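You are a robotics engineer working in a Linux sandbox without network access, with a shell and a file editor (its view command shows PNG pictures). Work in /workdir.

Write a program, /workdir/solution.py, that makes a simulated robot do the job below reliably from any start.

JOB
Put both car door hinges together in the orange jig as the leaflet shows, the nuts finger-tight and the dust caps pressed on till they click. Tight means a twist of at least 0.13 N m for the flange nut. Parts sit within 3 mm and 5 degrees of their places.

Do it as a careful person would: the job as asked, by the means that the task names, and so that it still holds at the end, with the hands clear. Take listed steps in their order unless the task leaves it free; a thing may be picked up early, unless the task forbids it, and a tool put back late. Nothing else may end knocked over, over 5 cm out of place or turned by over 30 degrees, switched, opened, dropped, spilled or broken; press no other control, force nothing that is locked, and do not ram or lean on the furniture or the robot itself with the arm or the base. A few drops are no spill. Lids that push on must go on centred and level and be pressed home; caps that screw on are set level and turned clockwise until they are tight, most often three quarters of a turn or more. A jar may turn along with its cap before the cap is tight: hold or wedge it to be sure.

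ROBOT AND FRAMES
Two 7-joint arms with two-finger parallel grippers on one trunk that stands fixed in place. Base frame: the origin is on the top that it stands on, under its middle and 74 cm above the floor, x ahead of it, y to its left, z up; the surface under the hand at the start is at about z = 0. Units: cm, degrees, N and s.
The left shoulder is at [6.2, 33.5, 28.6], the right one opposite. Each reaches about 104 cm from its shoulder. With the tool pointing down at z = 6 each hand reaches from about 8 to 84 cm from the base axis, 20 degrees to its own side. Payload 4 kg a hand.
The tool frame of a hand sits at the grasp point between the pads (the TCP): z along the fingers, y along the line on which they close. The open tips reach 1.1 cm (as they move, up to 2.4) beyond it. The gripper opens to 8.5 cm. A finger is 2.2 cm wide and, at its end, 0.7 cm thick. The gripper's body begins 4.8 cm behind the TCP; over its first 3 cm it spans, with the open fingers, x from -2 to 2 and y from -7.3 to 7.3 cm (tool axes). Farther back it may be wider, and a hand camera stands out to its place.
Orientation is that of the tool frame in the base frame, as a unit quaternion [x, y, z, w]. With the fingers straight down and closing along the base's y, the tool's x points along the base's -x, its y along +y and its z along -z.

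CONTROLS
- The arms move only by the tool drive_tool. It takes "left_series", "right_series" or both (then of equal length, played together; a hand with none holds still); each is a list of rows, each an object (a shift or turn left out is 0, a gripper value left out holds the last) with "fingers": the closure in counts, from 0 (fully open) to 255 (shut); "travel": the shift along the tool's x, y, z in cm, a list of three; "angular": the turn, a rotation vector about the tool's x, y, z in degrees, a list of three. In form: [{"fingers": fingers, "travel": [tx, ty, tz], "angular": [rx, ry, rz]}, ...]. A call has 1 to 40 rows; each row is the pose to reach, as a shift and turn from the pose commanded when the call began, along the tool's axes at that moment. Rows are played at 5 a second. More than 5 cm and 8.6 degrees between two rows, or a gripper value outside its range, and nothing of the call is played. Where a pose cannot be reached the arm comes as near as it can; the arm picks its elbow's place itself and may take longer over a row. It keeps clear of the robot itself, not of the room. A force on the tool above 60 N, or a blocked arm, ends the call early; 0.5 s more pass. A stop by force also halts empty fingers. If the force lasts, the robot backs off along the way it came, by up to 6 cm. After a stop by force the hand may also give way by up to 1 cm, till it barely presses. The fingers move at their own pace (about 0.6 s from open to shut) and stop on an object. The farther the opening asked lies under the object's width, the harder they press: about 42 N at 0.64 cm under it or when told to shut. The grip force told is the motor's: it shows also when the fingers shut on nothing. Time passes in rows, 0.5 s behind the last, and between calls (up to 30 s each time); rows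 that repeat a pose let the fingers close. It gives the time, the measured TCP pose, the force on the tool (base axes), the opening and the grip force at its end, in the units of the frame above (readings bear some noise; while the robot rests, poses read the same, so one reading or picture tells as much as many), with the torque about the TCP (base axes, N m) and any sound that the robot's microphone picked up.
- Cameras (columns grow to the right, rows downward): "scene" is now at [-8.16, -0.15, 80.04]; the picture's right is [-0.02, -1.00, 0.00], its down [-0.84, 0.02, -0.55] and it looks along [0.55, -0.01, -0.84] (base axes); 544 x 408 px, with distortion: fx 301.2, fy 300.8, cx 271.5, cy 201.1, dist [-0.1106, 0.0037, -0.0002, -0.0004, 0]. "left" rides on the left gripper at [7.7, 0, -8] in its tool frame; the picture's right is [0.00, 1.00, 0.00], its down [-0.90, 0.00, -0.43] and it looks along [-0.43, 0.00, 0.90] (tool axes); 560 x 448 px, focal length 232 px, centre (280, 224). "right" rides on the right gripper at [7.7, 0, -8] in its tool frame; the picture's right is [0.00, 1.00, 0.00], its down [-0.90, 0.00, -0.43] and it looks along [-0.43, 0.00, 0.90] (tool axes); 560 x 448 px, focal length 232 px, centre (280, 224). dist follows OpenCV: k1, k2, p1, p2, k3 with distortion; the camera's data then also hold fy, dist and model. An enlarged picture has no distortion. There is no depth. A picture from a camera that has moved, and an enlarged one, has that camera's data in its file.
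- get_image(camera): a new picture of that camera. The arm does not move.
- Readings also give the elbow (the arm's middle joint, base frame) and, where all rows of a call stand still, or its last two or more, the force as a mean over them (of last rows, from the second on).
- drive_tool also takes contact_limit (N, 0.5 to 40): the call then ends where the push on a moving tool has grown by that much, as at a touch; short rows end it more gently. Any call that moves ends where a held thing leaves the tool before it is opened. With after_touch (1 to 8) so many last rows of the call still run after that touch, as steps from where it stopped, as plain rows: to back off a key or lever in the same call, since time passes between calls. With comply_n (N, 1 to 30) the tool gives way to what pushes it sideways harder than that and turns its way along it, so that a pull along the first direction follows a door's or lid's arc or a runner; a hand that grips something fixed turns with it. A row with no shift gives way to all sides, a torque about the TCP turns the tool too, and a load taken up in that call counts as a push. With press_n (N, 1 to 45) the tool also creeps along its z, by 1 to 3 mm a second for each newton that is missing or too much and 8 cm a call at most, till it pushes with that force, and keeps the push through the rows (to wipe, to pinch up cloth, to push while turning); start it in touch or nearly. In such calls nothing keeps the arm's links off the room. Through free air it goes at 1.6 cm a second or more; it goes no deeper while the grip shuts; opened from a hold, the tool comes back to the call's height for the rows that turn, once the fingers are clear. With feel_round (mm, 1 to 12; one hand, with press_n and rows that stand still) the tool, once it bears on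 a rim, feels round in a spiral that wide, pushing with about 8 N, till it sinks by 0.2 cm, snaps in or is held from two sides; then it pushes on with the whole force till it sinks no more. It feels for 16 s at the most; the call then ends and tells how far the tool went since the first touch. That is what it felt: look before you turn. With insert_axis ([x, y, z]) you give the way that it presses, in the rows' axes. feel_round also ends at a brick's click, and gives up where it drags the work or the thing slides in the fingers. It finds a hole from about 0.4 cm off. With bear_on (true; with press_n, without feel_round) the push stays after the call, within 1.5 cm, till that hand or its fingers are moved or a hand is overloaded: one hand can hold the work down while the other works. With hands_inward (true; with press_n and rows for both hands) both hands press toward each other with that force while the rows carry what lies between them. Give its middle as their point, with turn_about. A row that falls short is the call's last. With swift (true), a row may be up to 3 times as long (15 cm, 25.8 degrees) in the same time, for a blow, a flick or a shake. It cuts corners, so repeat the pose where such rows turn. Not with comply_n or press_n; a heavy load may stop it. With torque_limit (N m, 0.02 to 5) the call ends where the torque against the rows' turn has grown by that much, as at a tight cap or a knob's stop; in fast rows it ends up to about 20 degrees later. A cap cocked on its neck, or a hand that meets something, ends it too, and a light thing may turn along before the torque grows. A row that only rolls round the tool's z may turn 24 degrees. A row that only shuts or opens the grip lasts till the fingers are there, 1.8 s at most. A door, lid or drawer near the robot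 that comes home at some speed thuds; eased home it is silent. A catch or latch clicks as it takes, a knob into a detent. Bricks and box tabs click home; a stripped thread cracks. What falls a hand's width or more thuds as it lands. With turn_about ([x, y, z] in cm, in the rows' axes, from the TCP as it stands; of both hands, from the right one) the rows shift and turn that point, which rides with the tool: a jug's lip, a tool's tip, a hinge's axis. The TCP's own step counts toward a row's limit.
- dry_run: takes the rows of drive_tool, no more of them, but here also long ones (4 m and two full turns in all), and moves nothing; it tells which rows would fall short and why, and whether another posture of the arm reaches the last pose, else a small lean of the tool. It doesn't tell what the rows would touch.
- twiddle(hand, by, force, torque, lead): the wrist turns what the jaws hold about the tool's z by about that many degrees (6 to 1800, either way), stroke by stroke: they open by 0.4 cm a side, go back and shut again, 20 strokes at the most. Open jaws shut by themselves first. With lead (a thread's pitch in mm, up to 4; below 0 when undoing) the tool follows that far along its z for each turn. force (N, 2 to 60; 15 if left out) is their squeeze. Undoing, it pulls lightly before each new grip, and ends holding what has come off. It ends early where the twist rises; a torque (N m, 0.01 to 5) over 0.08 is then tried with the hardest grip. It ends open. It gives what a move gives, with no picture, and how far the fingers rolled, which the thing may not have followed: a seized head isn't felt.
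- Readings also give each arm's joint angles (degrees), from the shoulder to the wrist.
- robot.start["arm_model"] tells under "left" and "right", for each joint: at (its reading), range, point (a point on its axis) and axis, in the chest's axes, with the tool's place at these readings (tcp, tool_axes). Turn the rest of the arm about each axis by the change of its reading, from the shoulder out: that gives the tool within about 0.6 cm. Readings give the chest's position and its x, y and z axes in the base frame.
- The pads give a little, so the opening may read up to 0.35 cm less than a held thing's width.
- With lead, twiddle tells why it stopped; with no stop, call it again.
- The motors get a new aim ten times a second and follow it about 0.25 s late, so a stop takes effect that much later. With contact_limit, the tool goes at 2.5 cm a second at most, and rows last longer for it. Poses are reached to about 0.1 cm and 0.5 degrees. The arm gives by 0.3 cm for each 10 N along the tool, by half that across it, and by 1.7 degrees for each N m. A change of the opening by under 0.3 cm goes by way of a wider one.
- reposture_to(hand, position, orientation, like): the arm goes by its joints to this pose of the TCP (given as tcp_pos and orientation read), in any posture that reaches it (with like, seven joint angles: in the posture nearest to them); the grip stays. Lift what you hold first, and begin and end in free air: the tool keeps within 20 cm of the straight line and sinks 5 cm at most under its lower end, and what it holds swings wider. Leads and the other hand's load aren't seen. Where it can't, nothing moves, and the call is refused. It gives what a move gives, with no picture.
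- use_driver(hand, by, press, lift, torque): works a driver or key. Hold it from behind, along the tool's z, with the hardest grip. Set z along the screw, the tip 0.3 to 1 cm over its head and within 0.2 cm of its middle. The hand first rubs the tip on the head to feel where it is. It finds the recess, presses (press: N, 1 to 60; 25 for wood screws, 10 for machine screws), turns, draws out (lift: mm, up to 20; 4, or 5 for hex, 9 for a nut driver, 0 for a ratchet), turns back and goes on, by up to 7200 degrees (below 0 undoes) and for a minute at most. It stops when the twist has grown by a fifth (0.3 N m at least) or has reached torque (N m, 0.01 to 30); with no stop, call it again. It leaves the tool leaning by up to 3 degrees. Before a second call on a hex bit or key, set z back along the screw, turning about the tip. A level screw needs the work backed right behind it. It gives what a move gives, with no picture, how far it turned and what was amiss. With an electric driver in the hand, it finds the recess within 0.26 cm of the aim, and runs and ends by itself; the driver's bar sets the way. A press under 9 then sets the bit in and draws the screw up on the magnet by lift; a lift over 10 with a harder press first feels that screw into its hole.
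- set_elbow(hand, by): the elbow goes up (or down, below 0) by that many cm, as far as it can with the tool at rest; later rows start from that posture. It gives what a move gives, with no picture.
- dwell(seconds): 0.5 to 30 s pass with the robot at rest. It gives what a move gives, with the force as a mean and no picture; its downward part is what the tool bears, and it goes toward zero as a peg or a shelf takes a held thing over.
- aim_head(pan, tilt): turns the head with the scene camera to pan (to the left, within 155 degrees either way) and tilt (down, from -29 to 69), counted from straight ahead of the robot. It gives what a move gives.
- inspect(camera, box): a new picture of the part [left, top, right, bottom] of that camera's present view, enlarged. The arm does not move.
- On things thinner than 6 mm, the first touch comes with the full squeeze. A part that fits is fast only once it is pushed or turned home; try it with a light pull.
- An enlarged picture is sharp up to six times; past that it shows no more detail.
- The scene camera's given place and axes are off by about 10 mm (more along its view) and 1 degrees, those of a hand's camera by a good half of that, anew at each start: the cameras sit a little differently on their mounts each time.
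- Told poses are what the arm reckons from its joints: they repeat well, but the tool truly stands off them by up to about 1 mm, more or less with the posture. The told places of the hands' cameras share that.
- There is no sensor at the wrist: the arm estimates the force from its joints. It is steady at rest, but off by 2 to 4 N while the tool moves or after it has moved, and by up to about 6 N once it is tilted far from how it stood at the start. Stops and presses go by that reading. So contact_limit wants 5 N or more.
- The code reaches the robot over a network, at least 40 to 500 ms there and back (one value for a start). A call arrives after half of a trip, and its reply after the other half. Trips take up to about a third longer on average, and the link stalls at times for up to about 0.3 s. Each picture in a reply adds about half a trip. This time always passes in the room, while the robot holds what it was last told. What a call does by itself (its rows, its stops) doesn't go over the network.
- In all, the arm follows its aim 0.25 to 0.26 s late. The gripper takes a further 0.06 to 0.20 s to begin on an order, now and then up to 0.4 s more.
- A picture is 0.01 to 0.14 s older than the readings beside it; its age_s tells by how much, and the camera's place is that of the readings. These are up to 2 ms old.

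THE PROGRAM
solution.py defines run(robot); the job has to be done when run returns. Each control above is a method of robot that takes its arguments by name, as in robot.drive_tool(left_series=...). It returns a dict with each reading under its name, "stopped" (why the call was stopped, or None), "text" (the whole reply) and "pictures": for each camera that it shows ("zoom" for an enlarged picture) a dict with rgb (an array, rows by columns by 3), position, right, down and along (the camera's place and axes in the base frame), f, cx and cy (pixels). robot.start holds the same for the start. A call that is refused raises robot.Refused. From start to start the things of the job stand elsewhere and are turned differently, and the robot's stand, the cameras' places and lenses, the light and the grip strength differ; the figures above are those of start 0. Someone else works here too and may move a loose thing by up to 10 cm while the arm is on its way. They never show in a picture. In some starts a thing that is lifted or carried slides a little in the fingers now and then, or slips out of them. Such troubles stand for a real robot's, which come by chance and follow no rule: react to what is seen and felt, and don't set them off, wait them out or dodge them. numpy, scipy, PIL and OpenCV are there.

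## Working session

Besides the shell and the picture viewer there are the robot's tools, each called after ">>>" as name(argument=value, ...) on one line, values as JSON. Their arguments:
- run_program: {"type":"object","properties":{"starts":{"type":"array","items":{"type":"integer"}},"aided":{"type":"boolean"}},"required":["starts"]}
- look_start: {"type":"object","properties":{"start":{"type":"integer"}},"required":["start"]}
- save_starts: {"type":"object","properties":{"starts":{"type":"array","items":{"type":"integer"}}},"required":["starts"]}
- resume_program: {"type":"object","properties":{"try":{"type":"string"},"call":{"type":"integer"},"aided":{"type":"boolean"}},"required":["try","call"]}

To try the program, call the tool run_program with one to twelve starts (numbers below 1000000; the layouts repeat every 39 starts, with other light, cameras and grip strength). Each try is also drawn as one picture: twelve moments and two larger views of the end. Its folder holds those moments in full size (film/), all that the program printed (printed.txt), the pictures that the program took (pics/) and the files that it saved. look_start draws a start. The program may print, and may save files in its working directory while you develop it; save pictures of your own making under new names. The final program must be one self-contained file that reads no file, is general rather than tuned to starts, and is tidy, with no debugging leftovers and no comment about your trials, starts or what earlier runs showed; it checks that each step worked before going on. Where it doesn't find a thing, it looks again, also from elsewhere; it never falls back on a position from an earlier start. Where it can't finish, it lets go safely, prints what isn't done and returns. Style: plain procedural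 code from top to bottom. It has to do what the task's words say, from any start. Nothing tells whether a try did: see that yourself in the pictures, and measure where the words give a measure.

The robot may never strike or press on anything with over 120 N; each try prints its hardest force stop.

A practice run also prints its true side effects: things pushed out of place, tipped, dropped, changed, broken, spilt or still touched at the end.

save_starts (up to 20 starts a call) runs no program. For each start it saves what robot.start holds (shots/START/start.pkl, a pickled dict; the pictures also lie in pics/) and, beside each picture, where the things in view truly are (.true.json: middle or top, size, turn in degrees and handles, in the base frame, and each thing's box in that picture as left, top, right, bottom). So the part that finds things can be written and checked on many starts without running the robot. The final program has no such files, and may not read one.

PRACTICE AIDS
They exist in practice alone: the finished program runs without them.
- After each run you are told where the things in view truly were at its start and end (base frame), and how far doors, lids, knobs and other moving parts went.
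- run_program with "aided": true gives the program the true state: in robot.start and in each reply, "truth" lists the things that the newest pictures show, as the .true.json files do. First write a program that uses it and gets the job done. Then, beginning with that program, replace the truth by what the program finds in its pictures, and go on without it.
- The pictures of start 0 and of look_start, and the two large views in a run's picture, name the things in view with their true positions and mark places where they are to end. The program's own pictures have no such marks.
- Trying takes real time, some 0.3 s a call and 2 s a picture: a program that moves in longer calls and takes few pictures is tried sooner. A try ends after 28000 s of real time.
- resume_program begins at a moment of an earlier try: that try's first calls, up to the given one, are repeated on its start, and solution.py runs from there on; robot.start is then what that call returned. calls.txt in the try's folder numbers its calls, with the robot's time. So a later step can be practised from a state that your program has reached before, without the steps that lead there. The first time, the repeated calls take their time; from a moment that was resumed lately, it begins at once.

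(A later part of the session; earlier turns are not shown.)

```bash
cd /workdir && cat src/c_vision.py src/g_scan.py
```

```text
# ---------------------------------------------------------------- fitting shapes to the edges in pictures

def view_of(picture):
    """A picture without distortion, with its camera's pose and a map of how much redder than blue it is."""
    rgb = np.ascontiguousarray(picture['rgb'])
    if 'dist' in picture:
        lens, plain = (np.array([[picture['f'], 0, picture['cx']], [0, fy, picture['cy']], [0, 0, 1]]) for fy in (picture['fy'], picture['f']))
        rgb = cv2.undistort(rgb, lens, np.asarray(picture['dist'], float), None, plain)
    pose = shift(*picture['position'])
    pose[:3, :3] = Rotation.from_matrix(np.array([picture['right'], picture['down'], picture['along']]).T).as_matrix()
    smooth = cv2.GaussianBlur(rgb.astype(np.float32), (0, 0), 0.8)
    return dict(rgb=rgb, smooth=smooth, warmth=np.log((smooth[..., 0] + 4) / (smooth[..., 2] + 4)), pose=pose,
                f=picture['f'], centre=np.array([picture['cx'], picture['cy']]) - 0.5, covers=[])


def pixels(view, local):
    """Picture coordinates of points given in the camera's frame."""
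    return view['centre'] + view['f'] * local[..., :2] / np.maximum(local[..., 2:], 0.1)


def project(view, points):
    return pixels(view, carry(inv(view['pose']), points))


def rays(view, uv):
    flat = (np.asarray(uv, float) - view['centre']) / view['f']
    return np.concatenate([flat, np.ones_like(flat[..., :1])], -1) @ view['pose'][:3, :3].T


def on_level(view, uv, z):
    ray = rays(view, uv)
    return view['pose'][:3, 3] + ray * (z - view['pose'][2, 3]) / np.minimum(ray[..., 2:], -1e-3)


def sample(image, uv):
    uv = np.asarray(uv, np.float32).reshape(len(uv), -1, 2)
    return cv2.remap(image, uv[..., 0], uv[..., 1], cv2.INTER_LINEAR, borderMode=cv2.BORDER_REPLICATE)


def within(view, uv, margin=3):
    rows, cols = view['rgb'].shape[:2]
    return ((uv >= margin) & (uv <= np.array([cols, rows]) - 1 - margin)).all(-1)


def outline(view, form, pose, others=()):
    """The edge points of a shape that the view shows, with their normals in the picture."""
    local = inv(view['pose']) @ pose
    eye = inv(local)[:3, 3]
    front1 = ((eye - form['points']) * form['n1']).sum(1) > 0
    front2 = ((eye - form['points']) * form['n2']).sum(1) > 0
    keep = np.flatnonzero((front1 != front2) | (front1 & form['crisp']))
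    keep = keep[within(view, pixels(view, carry(local, form['points'][keep])))]
    keep = keep[~hidden(form, form['points'][keep], eye)]
    for other, place, swell in [*others, *view['covers']]:
        keep = keep[~hidden(other, carry(inv(place) @ pose, form['points'][keep]),
                            carry(inv(place), view['pose'][:3, 3]), swell)]
    points = form['points'][keep]
    along = pixels(view, carry(local, points + 0.01 * form['along'][keep])) - pixels(view, carry(local, points))
    along /= norm(along)[:, None] + 1e-9
    return points, along[:, ::-1] * [1, -1]


def edge_strength(view, uv, normals, steps):
    """How sharply the colour changes along each normal at the given steps, relative to the brightness."""
    spots = uv[:, None] + normals[:, None] * steps[:, None]
    across = normals[:, None, ::-1] * [1, -1]
    change, level = 0, 0
    for side in (-1.5, 0, 1.5):
        ahead = sample(view['smooth'], spots + side * across + 0.75 * normals[:, None])
        behind = sample(view['smooth'], spots + side * across - 0.75 * normals[:, None])
        change, level = change + ahead - behind, level + ahead + behind
    return norm(change) / (norm(level) / 2 + 150)


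def nearest_edges(view, uv, normals, reach):
    """For each point the distance along its normal to the likeliest edge, and that edge's weight."""
    steps = np.arange(-int(2 * reach) - 2, int(2 * reach) + 3, dtype=float)
    strength = edge_strength(view, uv, normals, steps)
    low, mid, high = strength[:, :-2], strength[:, 1:-1], strength[:, 2:]
    faint = np.clip(0.5 * np.median(mid.max(1)), 0.03, 0.08)
    merit = np.where((mid >= low) & (mid > high), mid ** 2 / (mid ** 2 + faint ** 2), 0)
    pick = np.arange(len(uv)), (merit * np.exp(-0.5 * (steps[1:-1] / reach) ** 2)).argmax(1)
    fine = 0.5 * (low[pick] - high[pick]) / np.minimum(low[pick] - 2 * mid[pick] + high[pick], -1e-9)
    return steps[1:-1][pick[1]] + np.clip(fine, -0.5, 0.5), merit[pick]


def settle(scene, spread, reaches):
    """Finds the numbers for which the shapes of scene(numbers) lie on the edges in their views.

    scene gives a list of (view, shape, pose, things that may hide it); spread is how far each number
    may be off at the outset, and reaches are the search distances (cm) of the rounds."""
    spread = np.asarray(spread, float)
    numbers = np.zeros(len(spread))

    def across(items, marks):
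        return np.concatenate([(project(view, carry(pose, points)) * normals).sum(1)
                               for (view, _, pose, _), (points, normals) in zip(items, marks)])

    for reach in reaches:
        items = scene(numbers)
        marks = [outline(*item) for item in items]
        found = []
        for (view, _, pose, _), (points, normals) in zip(items, marks):
            if len(points):
                local = carry(inv(view['pose']) @ pose, points)
                width = max(1.2, reach * view['f'] / local[:, 2].mean())
                found.append([*nearest_edges(view, pixels(view, local), normals, width), np.full(len(points), width)])
        if not found:
            break
        miss, merit, width = np.concatenate(found, axis=1)
        now = across(items, marks)
        slopes = np.array([across(scene(numbers + step), marks) - now for step in np.diag(spread * 0.01)]).T * 100
        change = np.zeros(len(spread))
        for strictness in (1.0, 0.7, 0.5, 0.5):
            weight = merit / (1 + ((miss - slopes @ change) / (strictness * width)) ** 2) ** 2 / (4 * width)
            change = np.linalg.solve((slopes.T * weight) @ slopes + np.eye(len(spread)),
                                     (slopes.T * weight) @ miss - numbers / spread)
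        numbers = numbers + change * spread
    return numbers


def refit(views, form, pose, spread, reaches, others=()):
    """The pose moved onto the edges in the views; spread is the doubt in its six numbers, along the base's axes."""
    def moved(six):
        return shift(*pose[:3, 3]) @ nudge(six) @ shift(*-pose[:3, 3]) @ pose
    return moved(settle(lambda six: [(view, form, moved(six), others) for view in views], np.add(spread, 1e-4), reaches))


def support(view, form, pose, others=()):
    """The share of the shape's visible edges that the view confirms, and how many edge points that rests on."""
    points, normals = outline(view, form, pose, others)
    if len(points) < 10:
        return 0.0, 0
    miss, merit = nearest_edges(view, project(view, carry(pose, points)), normals, 1.5)
    return np.mean(merit * np.exp(-0.5 * (miss / max(1.0, 0.04 / grain(view, pose))) ** 2)), len(points)


def grain(view, pose):
    """The size of a pixel (cm) at a place."""
    return max(1.0, carry(inv(view['pose']), pose[:3, 3])[2]) / view['f']


def edge_maps(view, scale):
    """For eight directions, where the shrunken picture has an edge across that direction."""
    small = cv2.resize(view['smooth'], None, fx=scale, fy=scale, interpolation=cv2.INTER_AREA)
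    level = 8 * (norm(cv2.blur(small, (3, 3))) + 25)[..., None]
    gx, gy = (cv2.Sobel(small, cv2.CV_32F, dx, 1 - dx) / level for dx in (1, 0))
    xx, xy, yy = (gx * gx).sum(2), (gx * gy).sum(2), (gy * gy).sum(2)
    maps = []
    for angle in np.arange(8) * np.pi / 8:
        c, s = np.cos(angle), np.sin(angle)
        power = c * c * xx + 2 * c * s * xy + s * s * yy
        maps.append(cv2.GaussianBlur((power / (power + 8 * (xx + yy - power) + 0.05 ** 2)).astype(np.float32), (0, 0), 0.7))
    return np.array(maps)


def hunt(view, form, poses, reach, fineness):
    """Slides the shape in each pose over the picture, by up to reach cm; gives (score, pose), best first."""
    scale = min(1.0, 2 ** (np.round(2 * np.log2(grain(view, poses[0]) / fineness)) / 2))
    if ('maps', scale) not in view:
        view['maps', scale] = edge_maps(view, scale)
    far = int(reach * scale / grain(view, poses[0])) + 1
    windows = np.lib.stride_tricks.sliding_window_view(
        np.pad(view['maps', scale], ((0, 0), (far, far + 1), (far, far + 1))), (2 * far + 1, 2 * far + 1), (1, 2))
    results = []
    for pose in poses:
        points, normals = outline({**view, 'covers': []}, form, pose)
        if len(points) < 10:
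            continue
        u, v = np.round((project(view, carry(pose, points)) + 0.5) * scale - 0.5).astype(int).T
        scores = windows[np.round(np.arctan2(normals[:, 1], normals[:, 0]) * 8 / np.pi).astype(int) % 8, v, u].mean(0)
        step = (np.array(np.unravel_index(scores.argmax(), scores.shape))[::-1] - far) / scale
        middle = carry(pose, points.mean(0))
        results.append((scores.max(), shift(*on_level(view, project(view, middle) + step, middle[2]) - middle) @ pose))
    return sorted(results, key=lambda result: -result[0])


# ---------------------------------------------------------------- finding the loose parts

ROUND = ('bush', 'nut', 'cap')
LEAVES = ('body', 'blue', 'yellow')
STOCK = dict(board=2, body=2, blue=1, yellow=1, bush=4, nut=2, cap=2)
SHARP = 0.06


def loose(cell, kind=None):
    return [thing for thing in cell['things'] if thing['kind'] in STOCK and 'side' not in thing and kind in (None, thing['kind'])]


def missing(cell, kind):
    return sum(thing['kind'] == kind for thing in cell['things']) < STOCK[kind]


def middle(kind, pose):
    corners = FORMS[kind]['hull']
    return carry(pose, (corners.min(0) + corners.max(0)) / 2)


def screens(things, point):
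    """The things that may hide something at this point, as outline wants them."""
    return [(FORMS[thing['kind']], thing['pose'], -0.02) for thing in things
            if norm(thing['pose'][:2, 3] - point[:2]) < dict(jig=20, leaflet=45, board=9, wall=0, post=0, base=0).get(thing['kind'], 10)]


@lru_cache(None)
def attitudes(kind):
    """The turns, but for the heading, in which a thing may lie; the usual ones come first."""
    if kind in ROUND:
        return [turn(x=tilt) for tilt in (0, 180, 22, 45, 68, 90, 112, 135, 158)]
    pieces = [ConvexHull(corners) for corners in FORMS[kind]['corners']]
    weight = np.average([piece.points.mean(0) for piece in pieces], axis=0, weights=[piece.volume for piece in pieces])
    hull, downs = ConvexHull(FORMS[kind]['hull']), [np.array([0, 0, -1.0])]
    for face, plane in zip(hull.simplices, hull.equations):
        shares = np.linalg.solve(np.r_[np.c_[hull.points[face].T, plane[:3]], [[1, 1, 1, 0]]], [*weight, 1])[:3]
        if shares.min() > 0 and max(down @ plane[:3] for down in downs) < 0.97:
            downs.append(plane[:3])
    return [turn(*Rotation.align_vectors([(0, 0, -1)], [down])[0].as_rotvec(degrees=True)) for down in downs]


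def lay(view, kind, pose, things):
    """Slides a thing along the line of sight to where it rests on the table, a board or the jig."""
    centre = middle(kind, pose)
    corners = (carry(pose, FORMS[kind]['hull'])[::3] - centre) * [0.75, 0.75, 1]
    floors = columns([thing for thing in things if thing['kind'] in ('jig', 'board')])
    for level in (0, 0.77, 1.02, 1.55, 2.216, 3.52):
        place = on_level(view, project(view, centre), level - corners[:, 2].min())
        if all(((corners + place) @ planes[:, :3].T + planes[:, 3]).max(1).min() > -0.15 for _, _, planes in floors):
            break
    return shift(*place - centre) @ pose


def trim_solid(corners, heights):
    """The corners of the part of a convex solid where the heights of its corners are positive."""
    keep = heights > 0
    shares = (heights[keep, None] / (heights[keep, None] - heights[~keep]))[..., None]
    return np.r_[corners[keep], (corners[keep, None] * (1 - shares) + corners[~keep] * shares).reshape(-1, 3)]


def silhouettes(view, step, shapes, level):
    """Where in the picture, thinned by step, the parts above this level of some (shape, pose, margin in cm) show."""
    mask = np.zeros(view['warmth'][::step, ::step].shape, np.uint8)
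    for form, pose, margin in shapes:
        for corners in form['corners']:
            corners = carry(pose, corners)
            local = carry(inv(view['pose']), trim_solid(corners, corners[:, 2] - level))
            local = trim_solid(local, local[:, 2] - 1)
            if len(local):
                rim = cv2.convexHull(np.round(pixels(view, local) / step).astype(np.int32))
                cv2.fillConvexPoly(mask, rim, 1)
                cv2.polylines(mask, [rim], True, 1, int(np.clip(2 * margin * view['f'] / local[:, 2].max() / step, 1, 99)))
    return mask > 0


def strays(cell, view):
    """Marks in the view where the table, a board or the jig should show, and where something else does.

    Gives the patches of the latter as (area, points at table height), the largest first."""
    step = max(2, int(0.15 / grain(view, shift(*on_level(view, view['centre'], 0)))))
    uv = np.stack(np.meshgrid(*(np.arange(0, size, step) for size in view['rgb'].shape[1::-1])), -1)
    colour = np.log(cv2.GaussianBlur(view['rgb'].astype(np.float32), (0, 0), step * 0.6)[::step, ::step] + 4)
    jig = cell['jig']['pose']
    surfaces = [(jig, 0, cell['table'] + [[4.5], [-4.5]], None), (jig, 1.03, [(-11.8, -1.7), (11.8, 7.5)], 9)]
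    surfaces += [(jig, 2.22, [(x - 3.7, 1.85), (x + 3.7, 4.8)], 0.35) for x in (-4.96, 4.96)]
    surfaces += [(board['pose'], 0.78, [(-4.7, -4.8), (4.7, 5.0)], 0.3) for board in loose(cell, 'board')]
    blinds = [(FORMS[thing['kind']], thing['pose'], 1.5 if thing['kind'] in BERTH else 0.25) for thing in cell['things'] if thing['kind'] != 'wall']
    blinds += [(form, pose, swell + 0.25) for form, pose, swell in view['covers']]
    bare, odd = np.zeros((2, *colour.shape[:2]), bool)
    for frame, level, (low, high), shading in surfaces:
        points = on_level(view, uv, level)
        local = carry(inv(frame), points)[..., :2]
        free = ((local > low) & (local < high)).all(-1) & (norm(points - view['pose'][:3, 3]) < 75)
        if level == 1.03:
            free &= (np.abs(local) > (4.8, 0.8)).any(-1) & (norm(np.abs(local) - (6.157, 0)) > 0.9)
        if free.any():
            free &= ~silhouettes(view, step, blinds, level)
        if shading is None:
            odd |= free & (np.abs(colour[..., 0] - colour[..., 2] - cell['tone'][view['hand']][0] - 0.05) > 0.17)
        elif free.any():
            change = colour - np.median(colour[free], axis=0)
            odd |= free & ((np.ptp(change, axis=-1) > 0.3) | (np.abs(change[..., 1]) > shading))
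        bare |= free
    view['marks'] = step, bare, odd
    labels, count = ndimage.label(ndimage.binary_closing(ndimage.binary_opening(odd, np.ones((2, 2))), iterations=2))
    patches = [on_level(view, uv[labels == k + 1], 0) for k in range(count)]
    areas = [len(patch) * (step * grain(view, shift(*patch.mean(0)))) ** 2 for patch in patches]
    return sorted([(area, patch) for area, patch in zip(areas, patches) if area > 0.35], key=lambda pair: -pair[0])


def fill(view, kind, pose):
    """How much of a thing's silhouette is marked as odd, less how much of its close surroundings is."""
    step, bare, odd = view['marks']
    inner = silhouettes(view, step, [(FORMS[kind], pose, 0)], -1)
    away = ndimage.distance_transform_edt(~inner) * step * grain(view, pose)
    inside, around = bare & inner, bare & (away > 0.25) & (away < 0.7)
    return (odd & inside).sum() / max(inside.sum(), 0.25 * inner.sum(), 1) - (odd & around).sum() / max(around.sum(), 1)


def colour_odds(cell, view, kind, pose):
    """How well the colour suits a kind: bushes are warmer than the table and the other parts cooler; caps are dark and nuts bright."""
    inner = project(view, carry(pose, np.concatenate([0.8 * corners + 0.2 * corners.mean(0) for corners in FORMS[kind]['corners']])))
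    warmth = np.median(sample(view['warmth'], inner)) - cell['tone'][view['hand']][0]
    dark = np.percentile(sample(view['smooth'], inner)[..., 1], 80) < np.median(view['smooth'][::8, ::8, 1])
    suits = kind == 'board' or (warmth > 0.1 if kind == 'bush' else warmth < -0.05)
    return suits * (0.35 if kind == ('nut' if dark else 'cap') else 1.0)


def candidate(cell, view, kind, pose, doubt, odds=1.0, pegged=False):
    """Fits a resting thing that may be doubt cm off; gives it with the evidence for it, which is 0 if it is not there."""
    form, fine, others = FORMS[kind], grain(view, pose), screens(cell['things'], pose[:3, 3])
    rock = 0 if min(lean(pose), 180 - lean(pose)) < 1 else 8
    spread = doubt, doubt, 0, rock, rock, dict(nut=10, bush=0, cap=0).get(kind, 5) + rock
    pose = refit([view], form, pose, spread, np.geomspace(max(doubt / 2, fine), 0.7 * fine, 3), others)
    if rock:
        pose = refit([view], form, lay(view, kind, pose, cell['things']), np.divide(spread, 3), (fine, 0.7 * fine), others)
    share, count = support(view, form, pose, others)
    full = 1.0 if pegged else fill(view, kind, pose)
    odds *= (share > (0.48 if kind == 'cap' else 0.38) and full > 0.35) * colour_odds(cell, view, kind, pose)
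    return dict(kind=kind, pose=pose, share=share, evidence=odds * full * (share - 0.25) * count * form['step'])


def candidates(cell, view, kind, spot, reach, usual):
    """The best fits of a thing of this kind near a spot on the table, lying in the usual ways or in the others."""
    first = 2 if kind in ROUND and grain(view, shift(*spot)) < SHARP else 1
    ranked = []
    for attitude in attitudes(kind)[:first] if usual else attitudes(kind)[first:]:
        yaws = range(0, 360, 30) if kind in ROUND else range(0, 360, 10)
        if kind in ROUND and usual:
            yaws = (0, 15, 30, 45) if kind == 'nut' and lean(attitude) < 1 else (0,)
        centred = attitude @ shift(*-middle(kind, np.eye(4)))
        place = shift(*on_level(view, project(view, spot), -carry(centred, FORMS[kind]['hull'])[:, 2].min()))
        spins = (0, 20, 40) if kind == 'nut' and not usual else (0,)
        poses = [place @ turn(z=yaw) @ centred @ turn(z=spin) for yaw in yaws for spin in spins]
        ranked += hunt(view, FORMS[kind], poses, reach, 0.08 if kind in ROUND else 0.2)[:4 if kind == 'board' else 2]
    return [candidate(cell, view, kind, pose if kind == 'board' else lay(view, kind, pose, cell['things']), 0.3,
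                      0.75 if not usual else 1 if lean(pose) < 1 else 0.9)
            for _, pose in sorted(ranked, key=lambda pair: -pair[0])[:5]]


def shown(cell, view, points, margin=3):
    """Tells which points lie in the picture and behind neither the robot, the leaflet nor a fitted part."""
    seen = within(view, project(view, points), margin)
    tall = [(FORMS[thing['kind']], thing['pose'], 0.3) for thing in cell['things'] if thing['kind'] == 'leaflet' or 'side' in thing]
    for form, place, swell in view['covers'] + tall:
        seen &= ~hidden(form, carry(inv(place), points), carry(inv(place), view['pose'][:3, 3]), swell)
    return seen


def in_sight(cell, view, kind, pose):
    corners = np.concatenate([corners[::max(1, len(corners) // 8)] for corners in FORMS[kind]['corners']])
    return shown(cell, view, carry(pose, corners)).mean() > 0.8


def admit(cell, view, fits):
    """Adds the best of the fits to the known things, unless it would take another thing's place."""
    fits = [fit for fit in fits if fit['evidence'] > 0 and in_sight(cell, view, fit['kind'], fit['pose']) and not any(
        norm(middle(fit['kind'], fit['pose']) - middle(thing['kind'], thing['pose'])) < 1.7
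        for thing in cell['things'] if thing['kind'] in ROUND + LEAVES)]
    cell['things'] += sorted(fits, key=lambda fit: fit['evidence'])[-1:]
    return bool(fits)


def without(things, *gone):
    return [thing for thing in things if not any(thing is other for other in gone)]


def scan(cell, view):
    """Brings the known things up to date with a view, and the list of spots where something unknown shows."""
    stale = [thing for thing in loose(cell) if in_sight(cell, view, thing['kind'], thing['pose'])]
    cell['things'] = without(cell['things'], *stale)
    strays(cell, view)
    for thing in stale:
        if thing['kind'] not in ROUND:
            fit = candidate(cell, view, thing['kind'], thing['pose'], 0.4)
            admit(cell, view, [fit] if fit['share'] > 0.48 else [])
    unexplained = []
    while True:
        patches = strays(cell, view)
        pegs = [board['pose'] @ shift(x, y, 2.065) @ turn(x=over) for board in loose(cell, 'board') for (x, y), over in zip(PEGS, (0, 180))]
        found = False
        for peg in pegs:
            if all(norm(bush['pose'][:2, 3] - peg[:2, 3]) > 1 for bush in loose(cell, 'bush')) and in_sight(cell, view, 'bush', peg):
                ways = ((0, 1), (180, 0.7 * (grain(view, peg) < SHARP)))
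                found |= admit(cell, view, [candidate(cell, view, 'bush', peg @ turn(x=over) @ shift(z=-0.515), 0.2, odds, True) for over, odds in ways])
        for area, patch in [] if found else patches:
            if all(norm(patch.mean(0) - spot) > 0.7 for spot, _ in unexplained):
                if explain(cell, view, area, patch):
                    break
                unexplained.append((patch.mean(0), area))
        else:
            if not found:
                break
    cell['lost'] |= {thing['kind']: thing['pose'][:3, 3] for thing in stale if missing(cell, thing['kind'])}
    cell['unexplained'] = [spot for spot in cell['unexplained'] if not in_sight(cell, view, 'cap', shift(*spot))]
    cell['unexplained'] += [spot for spot, area in unexplained if area > 1.5]


def explain(cell, view, area, patch):
    """Tries the kinds of things on a patch, the large ones first, and tells whether one was found."""
    spot, size = (patch.min(0) + patch.max(0)) / 2, norm(np.ptp(patch, axis=0)) / 2
    for kinds, least, reach in ((('board',), 45, size - 5), (LEAVES, 6, size - 1), (ROUND, 0, size - 1)):
        if area > least:
            fits = [fit for kind in kinds for fit in candidates(cell, view, kind, spot, np.clip(reach, 1.7, 12), True)]
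            sure = any(fit['evidence'] > 0 and fit['share'] > (0.68 if kinds is ROUND else 0.5) for fit in fits)
            if not sure and 1.5 < area < 50 and grain(view, shift(*spot)) < SHARP:
                fits += [fit for kind in kinds if missing(cell, kind)
                         for fit in candidates(cell, view, kind, spot, np.clip(reach, 1.2, 4), False)]
            if admit(cell, view, fits):
                return True
    return False


def search(cell, kinds, centre, spread):
    """Looks over the table, first within about spread cm of the centre, until all things of these kinds are known."""
    grid = np.stack(np.meshgrid(*(np.arange(low + 4, high - 4, 3.0) for low, high in cell['table'].T), 0), -1).reshape(-1, 3)
    spots = carry(cell['jig']['pose'], grid)
    tall = [thing for thing in cell['things'] if thing['kind'] in BERTH]
    for _, _, planes in columns(tall):
        spots = spots[(spots @ planes[:, :3].T + planes[:, 3]).max(1) > 0]
    spots = spots[np.min([norm(spots - shoulder(hand)) for hand in cell['hands']], axis=0) < 100]
    doubt = np.exp(-(norm(spots - centre) / spread) ** 2) + 0.03 * np.exp(-(norm(spots - cell['jig']['pose'][:3, 3]) / 45) ** 2)
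    fields = np.exp(-(norm(spots[:, None] - spots) / 17) ** 4)
    eyes, tried = [], []
    for _ in range(18):
        if not any(missing(cell, kind) for kind in kinds):
            return
        here = tool(cell, cell['working'] or cell['hands'][0])[:3, 3]
        worth = fields @ doubt / (1 + norm(spots - here) / 100)
        odd = [spot for spot in cell['unexplained'] if all(norm(spot - other) > 3 for other in tried)]
        if odd and worth.max() < 12:
            point, distance, span = min(odd, key=lambda spot: norm(spot - centre)), 22, 26
            tried.append(point)
        else:
            point, distance, span = spots[worth.argmax()], 45, 60
            doubt *= 1 - 0.4 * fields[worth.argmax()]
        hand = aim_at(cell, point, distance, cell['hands'], shun=eyes)
        if hand:
            view = snap(cell, hand, point, span)
            scan(cell, view)
            eyes.append(view['pose'][:3, 3])
            doubt[shown(cell, view, spots, 30)] *= 0.1
```

```bash
cd /workdir && cat src/d_find.py src/e_arm.py src/f_setup.py
```

```text
# ---------------------------------------------------------------- finding the table, the jig and the leaflet

def table_tone(view):
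    """The warmth and brightness of the table, which fills most of the picture just ahead of the robot."""
    uv = project(view, np.stack(np.meshgrid(np.arange(10.0, 55), np.arange(-30.0, 30), 0), -1).reshape(-1, 3))
    uv = uv[within(view, uv)]
    return np.median(sample(view['warmth'], uv)), np.median(sample(view['smooth'], uv).mean(-1))


def find_jig(view, warmth):
    """The pose of the jig, or None: an orange patch of about its size, within reach, whose edges fit."""
    wide = int(4.5 / grain(view, shift(*on_level(view, view['centre'], 0)))) | 1
    orange = (cv2.GaussianBlur(view['warmth'], (0, 0), 0.7) > warmth + 0.2).astype(np.uint8)
    orange = cv2.morphologyEx(orange, cv2.MORPH_CLOSE, np.ones((wide, wide)))
    best = 0.33, None
    for contour in cv2.findContours(orange, cv2.RETR_EXTERNAL, cv2.CHAIN_APPROX_NONE)[0]:
        centre, sides, angle = cv2.minAreaRect(on_level(view, contour[:, 0], 1.0)[:, :2].astype(np.float32))
        if 18 < max(sides) < 34 and 6 < min(sides) < 18 and norm(centre) < 90:
            angle += 90 * (sides[0] < sides[1])
            poses = [shift(*centre) @ turn(z=angle + half + more) @ shift(y=-2.9) for half in (0, 180) for more in range(-12, 13, 3)]
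            pose = hunt(view, FORMS['jig'], poses, 5, 0.35)[0][1]
            poses = [shift(z=z) @ pose @ turn(z=more) for z in (-1.5, -0.5, 0.5, 1.5) for more in (-1.5, 0, 1.5)]
            pose = hunt(view, FORMS['jig'], poses, 2, 0.15)[0][1]
            pose = refit([view], FORMS['jig'], pose, (1, 1, 1, 1, 1, 2), (0.2, 0.15, 0.1, 0.07, 0.05))
            best = max(best, (support(view, FORMS['jig'], pose)[0], pose), key=lambda pair: pair[0])
    return best[1]


def find_leaflet(view, jig):
    """The score and the pose (or None) of the leaflet: a bright face behind the jig, darker all round."""
    face = shift(y=-9.3) @ turn(x=61.1)
    rim = np.array([(x, 0, 0, 1) for x in np.arange(-20, 21)] + [(21 * s, y, -s, 0) for s in (-1, 1) for y in np.arange(1, 22)], float)
    inner, outer = (carry(face, np.c_[rim[:, :2] + away * rim[:, 2:], np.zeros(len(rim))]) for away in (0.7, -0.9))
    light = np.log(ndimage.maximum_filter(view['smooth'].min(2), 2) + 10)
    places = carry(jig, np.stack(np.meshgrid(np.arange(-25, 25, 0.8), np.arange(18, 48, 0.8), 0), -1).reshape(-1, 3)) * [1, 1, 0]
    best = 0.25, None
    for angle in heading(jig) + np.arange(-24, 25, 2):
        inside, outside = (project(view, places[:, None] + carry(turn(z=angle), points)) for points in (inner, outer))
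        scores = (np.clip(sample(light, inside) - sample(light, outside), -0.3, 0.8) * within(view, outside)).mean(1)
        best = max(best, (scores.max(), shift(*places[scores.argmax()]) @ turn(z=angle)), key=lambda pair: pair[0])
    return best


def table_bounds(view, jig):
    """The corners (low and high x and y in the jig's frame) of as much of the table as the view shows."""
    plain = np.abs(cv2.GaussianBlur(view['warmth'], (0, 0), 1.5) - table_tone(view)[0] - 0.05) < 0.17
    patches = ndimage.label(ndimage.binary_opening(plain, np.ones((5, 5))))[0]
    rows, cols = np.nonzero(patches == np.bincount(patches.ravel())[1:].argmax() + 1)
    return np.percentile(carry(inv(jig), on_level(view, np.c_[cols, rows], 0))[:, :2], [0.1, 99.9], axis=0)


# ---------------------------------------------------------------- what the arms can reach, and how clear they stay

HANDS = dict(left=1, right=-1)
UPPER_ARM, FOREARM, WRIST = 42.1, 31.45, 30.95
DOWN = turn(x=180)
CAMERA = np.array([7.7, 0, -8])
BERTH = dict(leaflet=1.2, post=0.6, base=1.0, wall=7.0)


def shoulder(hand):
    return np.array([6.0, 33.0 * HANDS[hand], 28.6])


def posture(hand, poses):
    """The seven joint angles that reach each tool pose with the elbow up, all counted the same way round."""
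    out = poses[:, :3, 3] - WRIST * poses[:, :3, 2] - shoulder(hand)
    azimuth = np.arctan2(out[:, 1], out[:, 0])
    bend = np.arccos(np.clip((norm(out) ** 2 - UPPER_ARM ** 2 - FOREARM ** 2) / (2 * UPPER_ARM * FOREARM), -1, 1))
    pitch = np.arctan2(norm(out[:, :2]), out[:, 2]) - np.arctan2(FOREARM * np.sin(bend), UPPER_ARM + FOREARM * np.cos(bend))
    rest = Rotation.from_euler('ZY', np.c_[azimuth, pitch + bend]).inv().as_matrix() @ (poses[:, :3, :3] * [-1, -1, 1])
    return np.degrees(np.c_[azimuth, pitch, 0 * bend, bend, np.arctan2(rest[:, 1, 2], rest[:, 0, 2]),
                            np.arccos(np.clip(rest[:, 2, 2], -1, 1)), np.arctan2(rest[:, 2, 1], -rest[:, 2, 0])])


def spare(hand, poses):
    """How many degrees each joint has left at each pose, up to limits somewhat short of its ends."""
    angles = posture(hand, poses)
    return np.minimum(angles - [-125, -45, -1, 18, -120, 12, -162], [125, 110, 1, 141, 120, 111, 162] - angles)


def strain(hand, poses):
    """How near the joints come to their limits at each pose: 0 when at ease, infinite when out of reach."""
    left = spare(hand, poses)
    return np.where(left.min(1) < 0, np.inf, (np.maximum(0, 1 - left / [50, 20, 0.1, 12, 60, 15, 60]) ** 2).sum(1))


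def columns(things):
    """Each solid of the things together with the space beneath it, as its bounds and its planes."""
    found = []
    for thing in things:
        if thing.get('built') is not thing['pose']:
            berth, thing['built'], thing['columns'] = BERTH.get(thing['kind'], 0), thing['pose'], []
            for corners in FORMS[thing['kind']]['corners']:
                corners = carry(thing['pose'], corners)
                corners = np.r_[corners, corners * [1, 1, 0] - [0, 0, 50]]
                planes = np.unique(ConvexHull(corners).equations.round(4), axis=0) - [0, 0, 0, berth]
                thing['columns'].append((corners.min(0) - berth, corners.max(0) + berth, planes))
        found += thing['columns']
    return found


@lru_cache(None)
def hand_balls(gap):
    """The gripper and the wrist as balls (x, y, z, radius) in the tool frame."""
    housing, body, *fingers = gripper(gap)
    tips = shape(fingers[0:2] + fingers[3:5], 0.35)['points']
    rest = shape([housing, body, fingers[2], fingers[5]], 1.2)['points']
    return np.r_[np.c_[tips, np.zeros(len(tips))], np.c_[rest, np.full(len(rest), 0.2)], [(0, 0, z, 4.8) for z in range(-17, -34, -4)]]


def load(job):
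    """The hand with the part of a job in it, or with none, as balls."""
    if job is None:
        return hand_balls(8.5)
    points = carry(job['hold'], FORMS[job['part']['kind']]['points'][::5])
    return np.r_[hand_balls(job['gap']), np.c_[points, np.zeros(len(points))]]


def gaps(points, radii, things, most):
    """How far each row of balls stays from the things and the table (at most this much)."""
    count, radii, points = len(points), np.tile(radii, len(points)), points.reshape(-1, 3)
    least = np.minimum(points[:, 2] - radii, most)
    lows, highs = points.T - radii - most, points.T + radii + most
    span = lows.min(1), highs.max(1)
    for low, high, planes in columns(things):
        if (low < span[1]).all() and (high > span[0]).all():
            near = np.flatnonzero((lows[2] < high[2]) & (lows[0] < high[0]) & (highs[0] > low[0]) & (lows[1] < high[1]) & (highs[1] > low[1]))
            least[near] = np.minimum(least[near], (points[near] @ planes[:, :3].T + planes[:, 3]).max(1) - radii[near])
    return least.reshape(count, -1).min(1)


def clearance(poses, balls, things, most):
    """For each tool pose, how far the balls that ride with it stay from the things and the table."""
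    return gaps(balls[:, :3] @ poses[:, :3, :3].transpose(0, 2, 1) + poses[:, None, :3, 3], balls[:, 3], things, most)


def room(hand, poses, balls, things, most=1.0):
    """The clearance, with the forearm taken into account."""
    azimuth, pitch = np.radians(posture(hand, poses)[:, :2]).T
    elbow = shoulder(hand) + UPPER_ARM * np.c_[np.sin(pitch) * np.cos(azimuth), np.sin(pitch) * np.sin(azimuth), np.cos(pitch)]
    forearm = np.linspace(poses[:, :3, 3] - WRIST * poses[:, :3, 2], elbow, 7, axis=1)
    return np.minimum(clearance(poses, balls, things, most), gaps(forearm, np.full(7, 6.0), things, most))


def polar(hand, pose):
    """A tool pose as the arm sees it: the wrist's azimuth and distance, the TCP's height, the tool's tilt (two) and roll."""
    out = pose[:3, 3] - WRIST * pose[:3, 2] - shoulder(hand)
    azimuth = np.degrees(np.arctan2(out[1], out[0]))
    seen = turn(z=-azimuth) @ pose
    tilt = np.array([seen[1, 2], -seen[0, 2]]) * (180 - lean(seen)) / (norm(seen[:2, 2]) + 1e-9)
    return np.array([azimuth, norm(out[:2]), pose[2, 3], *tilt, heading(DOWN @ turn(*-tilt) @ seen)])


def from_polar(hand, six):
    pose = shift(*shoulder(hand)) @ turn(z=six[0]) @ shift(six[1]) @ turn(*six[3:5]) @ DOWN @ turn(z=six[5]) @ shift(z=WRIST)
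    pose[2, 3] = six[2]
    return pose


def effort(hand, start, goal):
    """About how many seconds the way between two tool poses takes."""
    change = polar(hand, goal) - polar(hand, start)
    return max(norm(goal[:3, 3] - start[:3, 3]) / 20, norm([change[0] - change[5], *change[3:5]]) / 40)


def route(hand, start, goal, balls, things):
    """The lowest clear way within reach from one tool pose up, across and down to another, or None.

    Where need be, the arm draws in or reaches out while it goes up and down."""
    ends = np.array([polar(hand, start), polar(hand, goal)])
    count = 2 * int(5.5 * effort(hand, start, goal)) + 3
    least = min(-3, spare(hand, np.array([start, goal]))[:, [3, 5]].min() - 1)
    for out in (0, -8, 6, -18):
        for height in (0, 9, 11, 13, 16, 20, 25, 31, 37):
            vias = [six + (0, out, height - six[2], 0, 0, 0) if six[2] < height else six for six in ends]
            across = np.array([from_polar(hand, six) for six in np.linspace(*vias, count)])
            legs = np.array([from_polar(hand, six) for six in np.linspace(ends, vias, 8).reshape(-1, 6)])
            if spare(hand, across)[:, [3, 5]].min() > least and room(hand, across, balls, things, 1.3).min() > 1.2 \
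                    and (out == 0 or room(hand, legs, balls, things).min() > 0.1):
                return [*across[::2], goal]
    return None


# ---------------------------------------------------------------- moving

def command(cell, control, **arguments):
    """Calls a control of the robot, keeps its readings and listens for a click."""
    cell['told'] = getattr(cell['robot'], control)(**arguments)
    cell['clicked'] |= 'heard: snap' in cell['told']['text']
    return cell['told']


def reading(cell, hand, name):
    return cell['told'][f'{hand}_{name}']


def tool(cell, hand):
    pose = shift(*reading(cell, hand, 'tcp_pos'))
    pose[:3, :3] = Rotation.from_quat(reading(cell, hand, 'orientation')).as_matrix()
    return pose


def counts(gap):
    return int(round(np.interp(gap, [0, 0.76, 1.12, 1.8, 3.2, 4.52, 5.84, 7.24, 8.5], [255, 230, 220, 200, 160, 120, 80, 40, 0])))


def row(base, pose):
    change = inv(base) @ pose
    return dict(travel=change[:3, 3].round(4).tolist(), angular=rotvec(change).round(3).tolist())


def steps_along(start, poses, step, swing):
    """Poses from start through the given ones, no more than step cm and swing degrees apart."""
    steps = []
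    for pose in poses:
        move, spin = pose[:3, 3] - start[:3, 3], rotvec(inv(start) @ pose)
        count = int(np.ceil(max(norm(move) / step, norm(spin) / swing) - 0.02))
        steps += [shift(*move * k / count) @ start @ turn(*spin * k / count) for k in range(1, count + 1)]
        start = pose
    return steps


def glide(cell, hand, poses, step=4.7, swing=8.2, gap=None, rest=2, **options):
    """Moves the tool through the poses and tells why it stopped early, or None.

    Rows count from the place last commanded, round which the readings scatter; that place is kept as the hand's aim."""
    base = tool(cell, hand)
    if norm(cell['aim'][hand] - base[:3, 3]) < 0.17:
        base[:3, 3] = 0.6 * cell['aim'][hand] + 0.4 * base[:3, 3]
    steps = steps_along(base, poses, step, swing) + [poses[-1]] * rest
    fingers = {} if gap is None else dict(fingers=counts(gap))
    while steps:
        rows = [row(base, pose) | fingers for pose in steps[:40]]
        rows = rows[:next((k for k, one in enumerate(rows) if norm(one['angular']) > 170), 40)]
        if command(cell, 'drive_tool', **{hand + '_series': rows}, **options)['stopped']:
            cell['aim'][hand] = tool(cell, hand)[:3, 3]
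            return cell['told']['stopped']
        base, steps = steps[len(rows) - 1], steps[len(rows):]
        cell['aim'][hand] = base[:3, 3]
    return None


def move(cell, hand, poses, **options):
    """Like glide, but the tool has to get there."""
    stop = glide(cell, hand, poses, **options)
    miss = inv(poses[-1]) @ tool(cell, hand)
    if stop or norm(miss[:3, 3]) > 1.0 or norm(rotvec(miss)) > 3:
        raise RuntimeError(stop or f'the {hand} arm fell short')


def grip(cell, hand, gap):
    command(cell, 'drive_tool', **{hand + '_series': [dict(fingers=counts(gap))]})
    return reading(cell, hand, 'finger_gap')


def in_reach(cell, hand, poses):
    """Asks the robot whether the arm, from its present posture, follows these poses."""
    rows, last = [], np.zeros(3)
    for k in np.unique(np.linspace(0, len(poses) - 1, 38).round().astype(int)):
        rows.append(row(tool(cell, hand), poses[k]))
        spin = np.array(rows[-1]['angular'])
        last = min(spin, spin * (1 - 360 / (norm(spin) + 1e-9)), key=lambda way: norm(way - last))
        rows[-1]['angular'] = last.tolist()
    try:
        return 'fall short' not in cell['robot'].dry_run(**{hand + '_series': rows})['text']
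    except cell['robot'].Refused:
        return False


def parked(hand):
    return from_polar(hand, [-7 * HANDS[hand], 30, 62, 0, -45, 0])


def park(cell, hand):
    """Puts an arm high up on its own side, with the elbow up and the joints mid-range."""
    like = posture(hand, parked(hand)[None])[0] * np.where(np.arange(7) % 2, 1, HANDS[hand]) * [-1, 1, 1, 1, 1, 1, 1]
    way = route(hand, tool(cell, hand), parked(hand), load(cell['held']), cell['things']) if 'jig' in cell else None
    if way and in_reach(cell, hand, way):
        glide(cell, hand, way, rest=0)
    elif tool(cell, hand)[2, 3] < 42:
        glide(cell, hand, [shift(z=42 - tool(cell, hand)[2, 3]) @ tool(cell, hand)], rest=0)
    if np.abs(reading(cell, hand, 'joint angles') - like).max() > 30 and tool(cell, hand)[2, 3] > 33:
        try:
            command(cell, 'reposture_to', hand=hand, position=parked(hand)[:3, 3].tolist(), like=like.tolist(),
                    orientation=Rotation.from_matrix(parked(hand)[:3, :3]).as_quat().tolist())
        except cell['robot'].Refused:
            glide(cell, hand, [parked(hand)], rest=0)
    if cell['working'] == hand:
        cell['working'] = None


def take_turn(cell, hand):
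    """One arm works at a time; the other is parked."""
    if cell['working'] not in (hand, None):
        park(cell, cell['working'])
    cell['working'] = hand


def travel(cell, hand, goal, **options):
    """Takes a hand by a clear way to a tool pose; where there is none from its present posture, by way of its parking place."""
    take_turn(cell, hand)
    for last in (False, True):
        way = route(hand, tool(cell, hand), goal, load(cell['held']), cell['things'])
        if way and in_reach(cell, hand, way):
            return move(cell, hand, way, rest=3, **options)
        if last:
            raise RuntimeError(f'the {hand} arm has no clear way')
        park(cell, hand)
        cell['working'] = hand


def rise(cell, hand, height, **options):
    return glide(cell, hand, [shift(z=height) @ tool(cell, hand)], **options)


def lower(cell, hand, pose, limit=8):
    """Goes down to a tool pose, slowly at the end, unless it touches something; tells how far above the pose it ends."""
    near = [shift(z=1.2) @ pose] if tool(cell, hand)[2, 3] > pose[2, 3] + 1.5 else []
    steps = steps_along(tool(cell, hand), near, 0.5, 3)
    glide(cell, hand, steps + steps_along((steps or [tool(cell, hand)])[-1], [pose], 0.2, 3), contact_limit=limit)
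    return tool(cell, hand)[2, 3] - pose[2, 3]


# ---------------------------------------------------------------- looking

def link(start, end, radius):
    """A stout rod between two points."""
    side = np.linalg.svd([np.subtract(end, start)])[2][1:]
    return solid([point + np.array(offset) @ side for point in (start, end) for offset in circle(radius, sides=8)])


def robot_covers(cell):
    """The robot's own parts as they stand, for telling what they hide in a picture."""
    covers = [(FORMS[thing['kind']], thing['pose'], 0.8) for thing in cell['things'] if thing['kind'] in ('post', 'base')]
    for hand in HANDS:
        pose, elbow = tool(cell, hand), np.array(reading(cell, hand, 'elbow'), float)
        wrist, palm = carry(pose, [(0, 0, -WRIST), (0, 0, -15)])
        covers += [(shape(gripper(reading(cell, hand, 'finger_gap'))[1:], 9), pose, 0.12),
                   (shape([link(shoulder(hand), elbow, 6.5), link(elbow, wrist, 6), link(wrist, palm, 5)], 99), np.eye(4), 0)]
    return covers


def snap(cell, hand, point, span):
    """A view from the hand's camera, enlarged to about span cm round the point."""
    camera = tool(cell, hand) @ cell['mount'][hand] @ cell['trim'][hand]
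    local = carry(inv(camera), point)
    half = np.array([1, 0.8]) * np.clip(116 * span / local[2], 50, 280)
    middle = np.clip([280, 224] + 232 * local[:2] / local[2], half, [560, 448] - half)
    corners = np.r_[np.ceil(middle - half), np.floor(middle + half)].astype(int).tolist()
    view = view_of(cell['robot'].inspect(camera=hand, box=corners)['pictures']['zoom'])
    return view | dict(hand=hand, told=view['pose'], pose=view['pose'] @ cell['trim'][hand], covers=robot_covers(cell))


def aim_at(cell, point, distance, hands, like=None, shun=()):
    """Brings the camera of one of the hands to that distance over the point; tells which hand, or None.

    like is a tool pose that the hand should be near; shun are camera places that have been tried already."""
    sight = carry(turn(y=-12), (0, 0, 1))
    tilts = [np.eye(4)] + [turn(*carry(turn(z=way), (tilt, 0, 0))) for tilt in (15, 30, 45) for way in range(0, 360, 45)]
    first = 0 if like is None else heading(like)
    poses = np.array([tilt @ turn(z=first + roll) @ DOWN for tilt in tilts for roll in range(0, 360, 30)])
    eyes = point - distance * poses[:, :3, :3] @ sight
    poses[:, :3, 3] = eyes - poses[:, :3, :3] @ CAMERA
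    slant = np.degrees(np.arccos((eyes[:, 2] - point[2]) / distance))
    options = []
    for hand in hands:
        costs = 3 * strain(hand, poses) + (slant / 16) ** 2 + 8 * (1 + poses[:, 2, 2]) + 2 * (hand != cell['working'])
        for eye in shun:
            costs += 12 * np.maximum(0, 1 - norm(eyes - eye) / (0.55 * distance))
        options += [(costs[k] + 0.5 * effort(hand, tool(cell, hand) if like is None else like, poses[k]), hand, k)
                    for k in np.flatnonzero(np.isfinite(costs))]
    tall = [thing for thing in cell['things'] if thing['kind'] in BERTH]
    tries = 0
    for _, hand, k in sorted(options):
        if any(hidden(FORMS[thing['kind']], carry(inv(thing['pose']), [point]), carry(inv(thing['pose']), eyes[k]), 1.0)[0] for thing in tall) \
                or room(hand, poses[k:k + 1], hand_balls(8.5), cell['things'], 2)[0] < 1.5:
            continue
        take_turn(cell, hand)
        way = route(hand, tool(cell, hand), poses[k], hand_balls(8.5), cell['things'])
        if way and in_reach(cell, hand, way):
            move(cell, hand, way, gap=8.5, rest=3)
            return hand
        tries += 1
        if tries == 3:
            park(cell, hand)
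        if tries == 8:
            break
    return None


# ---------------------------------------------------------------- getting ready

def new_cell(robot):
    """All that the program knows about the robot and its table."""
    cell = dict(robot=robot, told=robot.start, working=None, held=None, clicked=False, aim={}, mount={}, trim={}, tone={},
                things=[dict(kind='post', pose=np.eye(4))], failed=[], unexplained=[], lost={})
    for hand in HANDS:
        cell['things'].append(dict(kind='base', pose=shift(*shoulder(hand)[:2])))
        cell['aim'][hand] = tool(cell, hand)[:3, 3]
        cell['mount'][hand] = inv(tool(cell, hand)) @ view_of(robot.start['pictures'][hand])['pose']
        cell['trim'][hand] = np.eye(4)
    return cell


def set_up(cell):
    """Parks the arms, finds the table, the jig and the leaflet from the head, and calibrates the hands' cameras.

    An arm that stands close to the wall behind the table has no room for its elbow and stays parked."""
    for hand in sorted(HANDS, key=lambda hand: -HANDS[hand] * tool(cell, hand)[1, 3]):
        park(cell, hand)
    views, jig = [], None
    for pan, tilt in ((0, 69), (0, 50), (30, 60), (-30, 60), (0, 60)):
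        command(cell, 'aim_head', pan=pan, tilt=tilt)
        views.append(view_of(cell['robot'].get_image(camera='scene')['pictures']['scene']))
        fit = find_jig(views[-1], table_tone(views[-1])[0]) if jig is None else None
        if fit is not None:
            jig = shift(*on_level(views[-1], project(views[-1], fit[:3, 3]), 0)) @ turn(z=heading(fit))
        if jig is not None and len(views) > 1 and pan == 0:
            break
    else:
        raise RuntimeError('the jig was not found')
    bounds = np.array([table_bounds(view, jig) for view in views])
    cell['table'] = np.array([bounds[:, 0].min(0), bounds[:, 1].max(0)])
    leaflet = max((find_leaflet(view, jig) for view in views), key=lambda pair: pair[0])[1]
    wall = jig @ shift(y=cell['table'][1, 1])
    cell['jig'] = dict(kind='jig', pose=jig)
    behind = [dict(kind=kind, pose=pose) for kind, pose in (('wall', wall), ('leaflet', leaflet)) if pose is not None]
    cell['things'] += [cell['jig'], *behind]
    cell['hands'] = [hand for hand in HANDS if carry(inv(wall), shoulder(hand))[1] < -18]
    views = []
    for hand in cell['hands']:
        views += calibrate(cell, hand)
        for thing in behind:
            thing['pose'] = cell['jig']['pose'] @ inv(jig) @ thing['pose']
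        jig = cell['jig']['pose']
    return views


def calibrate(cell, hand):
    """Looks at the jig from three sides, to learn both where it is and how the camera sits on this hand."""
    views, fits = [], []
    for distance, roll, aside in ((40, 0, 13), (27, 60, -8), (27, -60, -8), (30, 0, 0), (36, 90, 8), (36, -90, 8)):
        middle = carry(cell['jig']['pose'], (0, 2.9, 1))
        like = shift(*middle + [0, 0, distance]) @ turn(z=polar(hand, shift(*middle) @ DOWN)[0] + roll) @ DOWN
        if not aim_at(cell, middle + aside * HANDS[hand] * like[:3, 1], distance, [hand], like, [view['pose'][:3, 3] for view in views]):
            continue
        view = snap(cell, hand, middle, distance + 10)
        if hand not in cell['tone']:
            cell['tone'][hand] = table_tone(view)
        fit = find_jig(view, cell['tone'][hand][0])
        if fit is not None:
            views, fits = views + [view], fits + [fit]
        if len(views) == 3:
            break
    else:
        raise RuntimeError(f'the {hand} camera did not get three views of the jig')
    rough = cell['jig']['pose']

    def placed(numbers):
        return nudge(numbers[:6]), rough @ shift(*numbers[6:8]) @ turn(z=numbers[8])

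    def misses(numbers):
        trim, jig = placed(numbers)
        marks = FORMS['jig']['points'][::40]
        return np.concatenate([project(view | dict(pose=view['told'] @ trim), carry(jig, marks)) - project(view, carry(fit, marks))
                               for view, fit in zip(views, fits)]).ravel()

    def scene(numbers):
        trim, jig = placed(first + numbers)
        return [(view | dict(pose=view['told'] @ trim), FORMS['jig'], jig, ()) for view in views]

    first = least_squares(lambda numbers: np.r_[misses(numbers), numbers[:6]], np.zeros(9), loss='soft_l1').x
    cell['trim'][hand], cell['jig']['pose'] = placed(first + settle(scene, np.full(9, 0.3), (0.1, 0.06, 0.04, 0.03)))
    return [view | dict(pose=view['told'] @ cell['trim'][hand]) for view in views]
```

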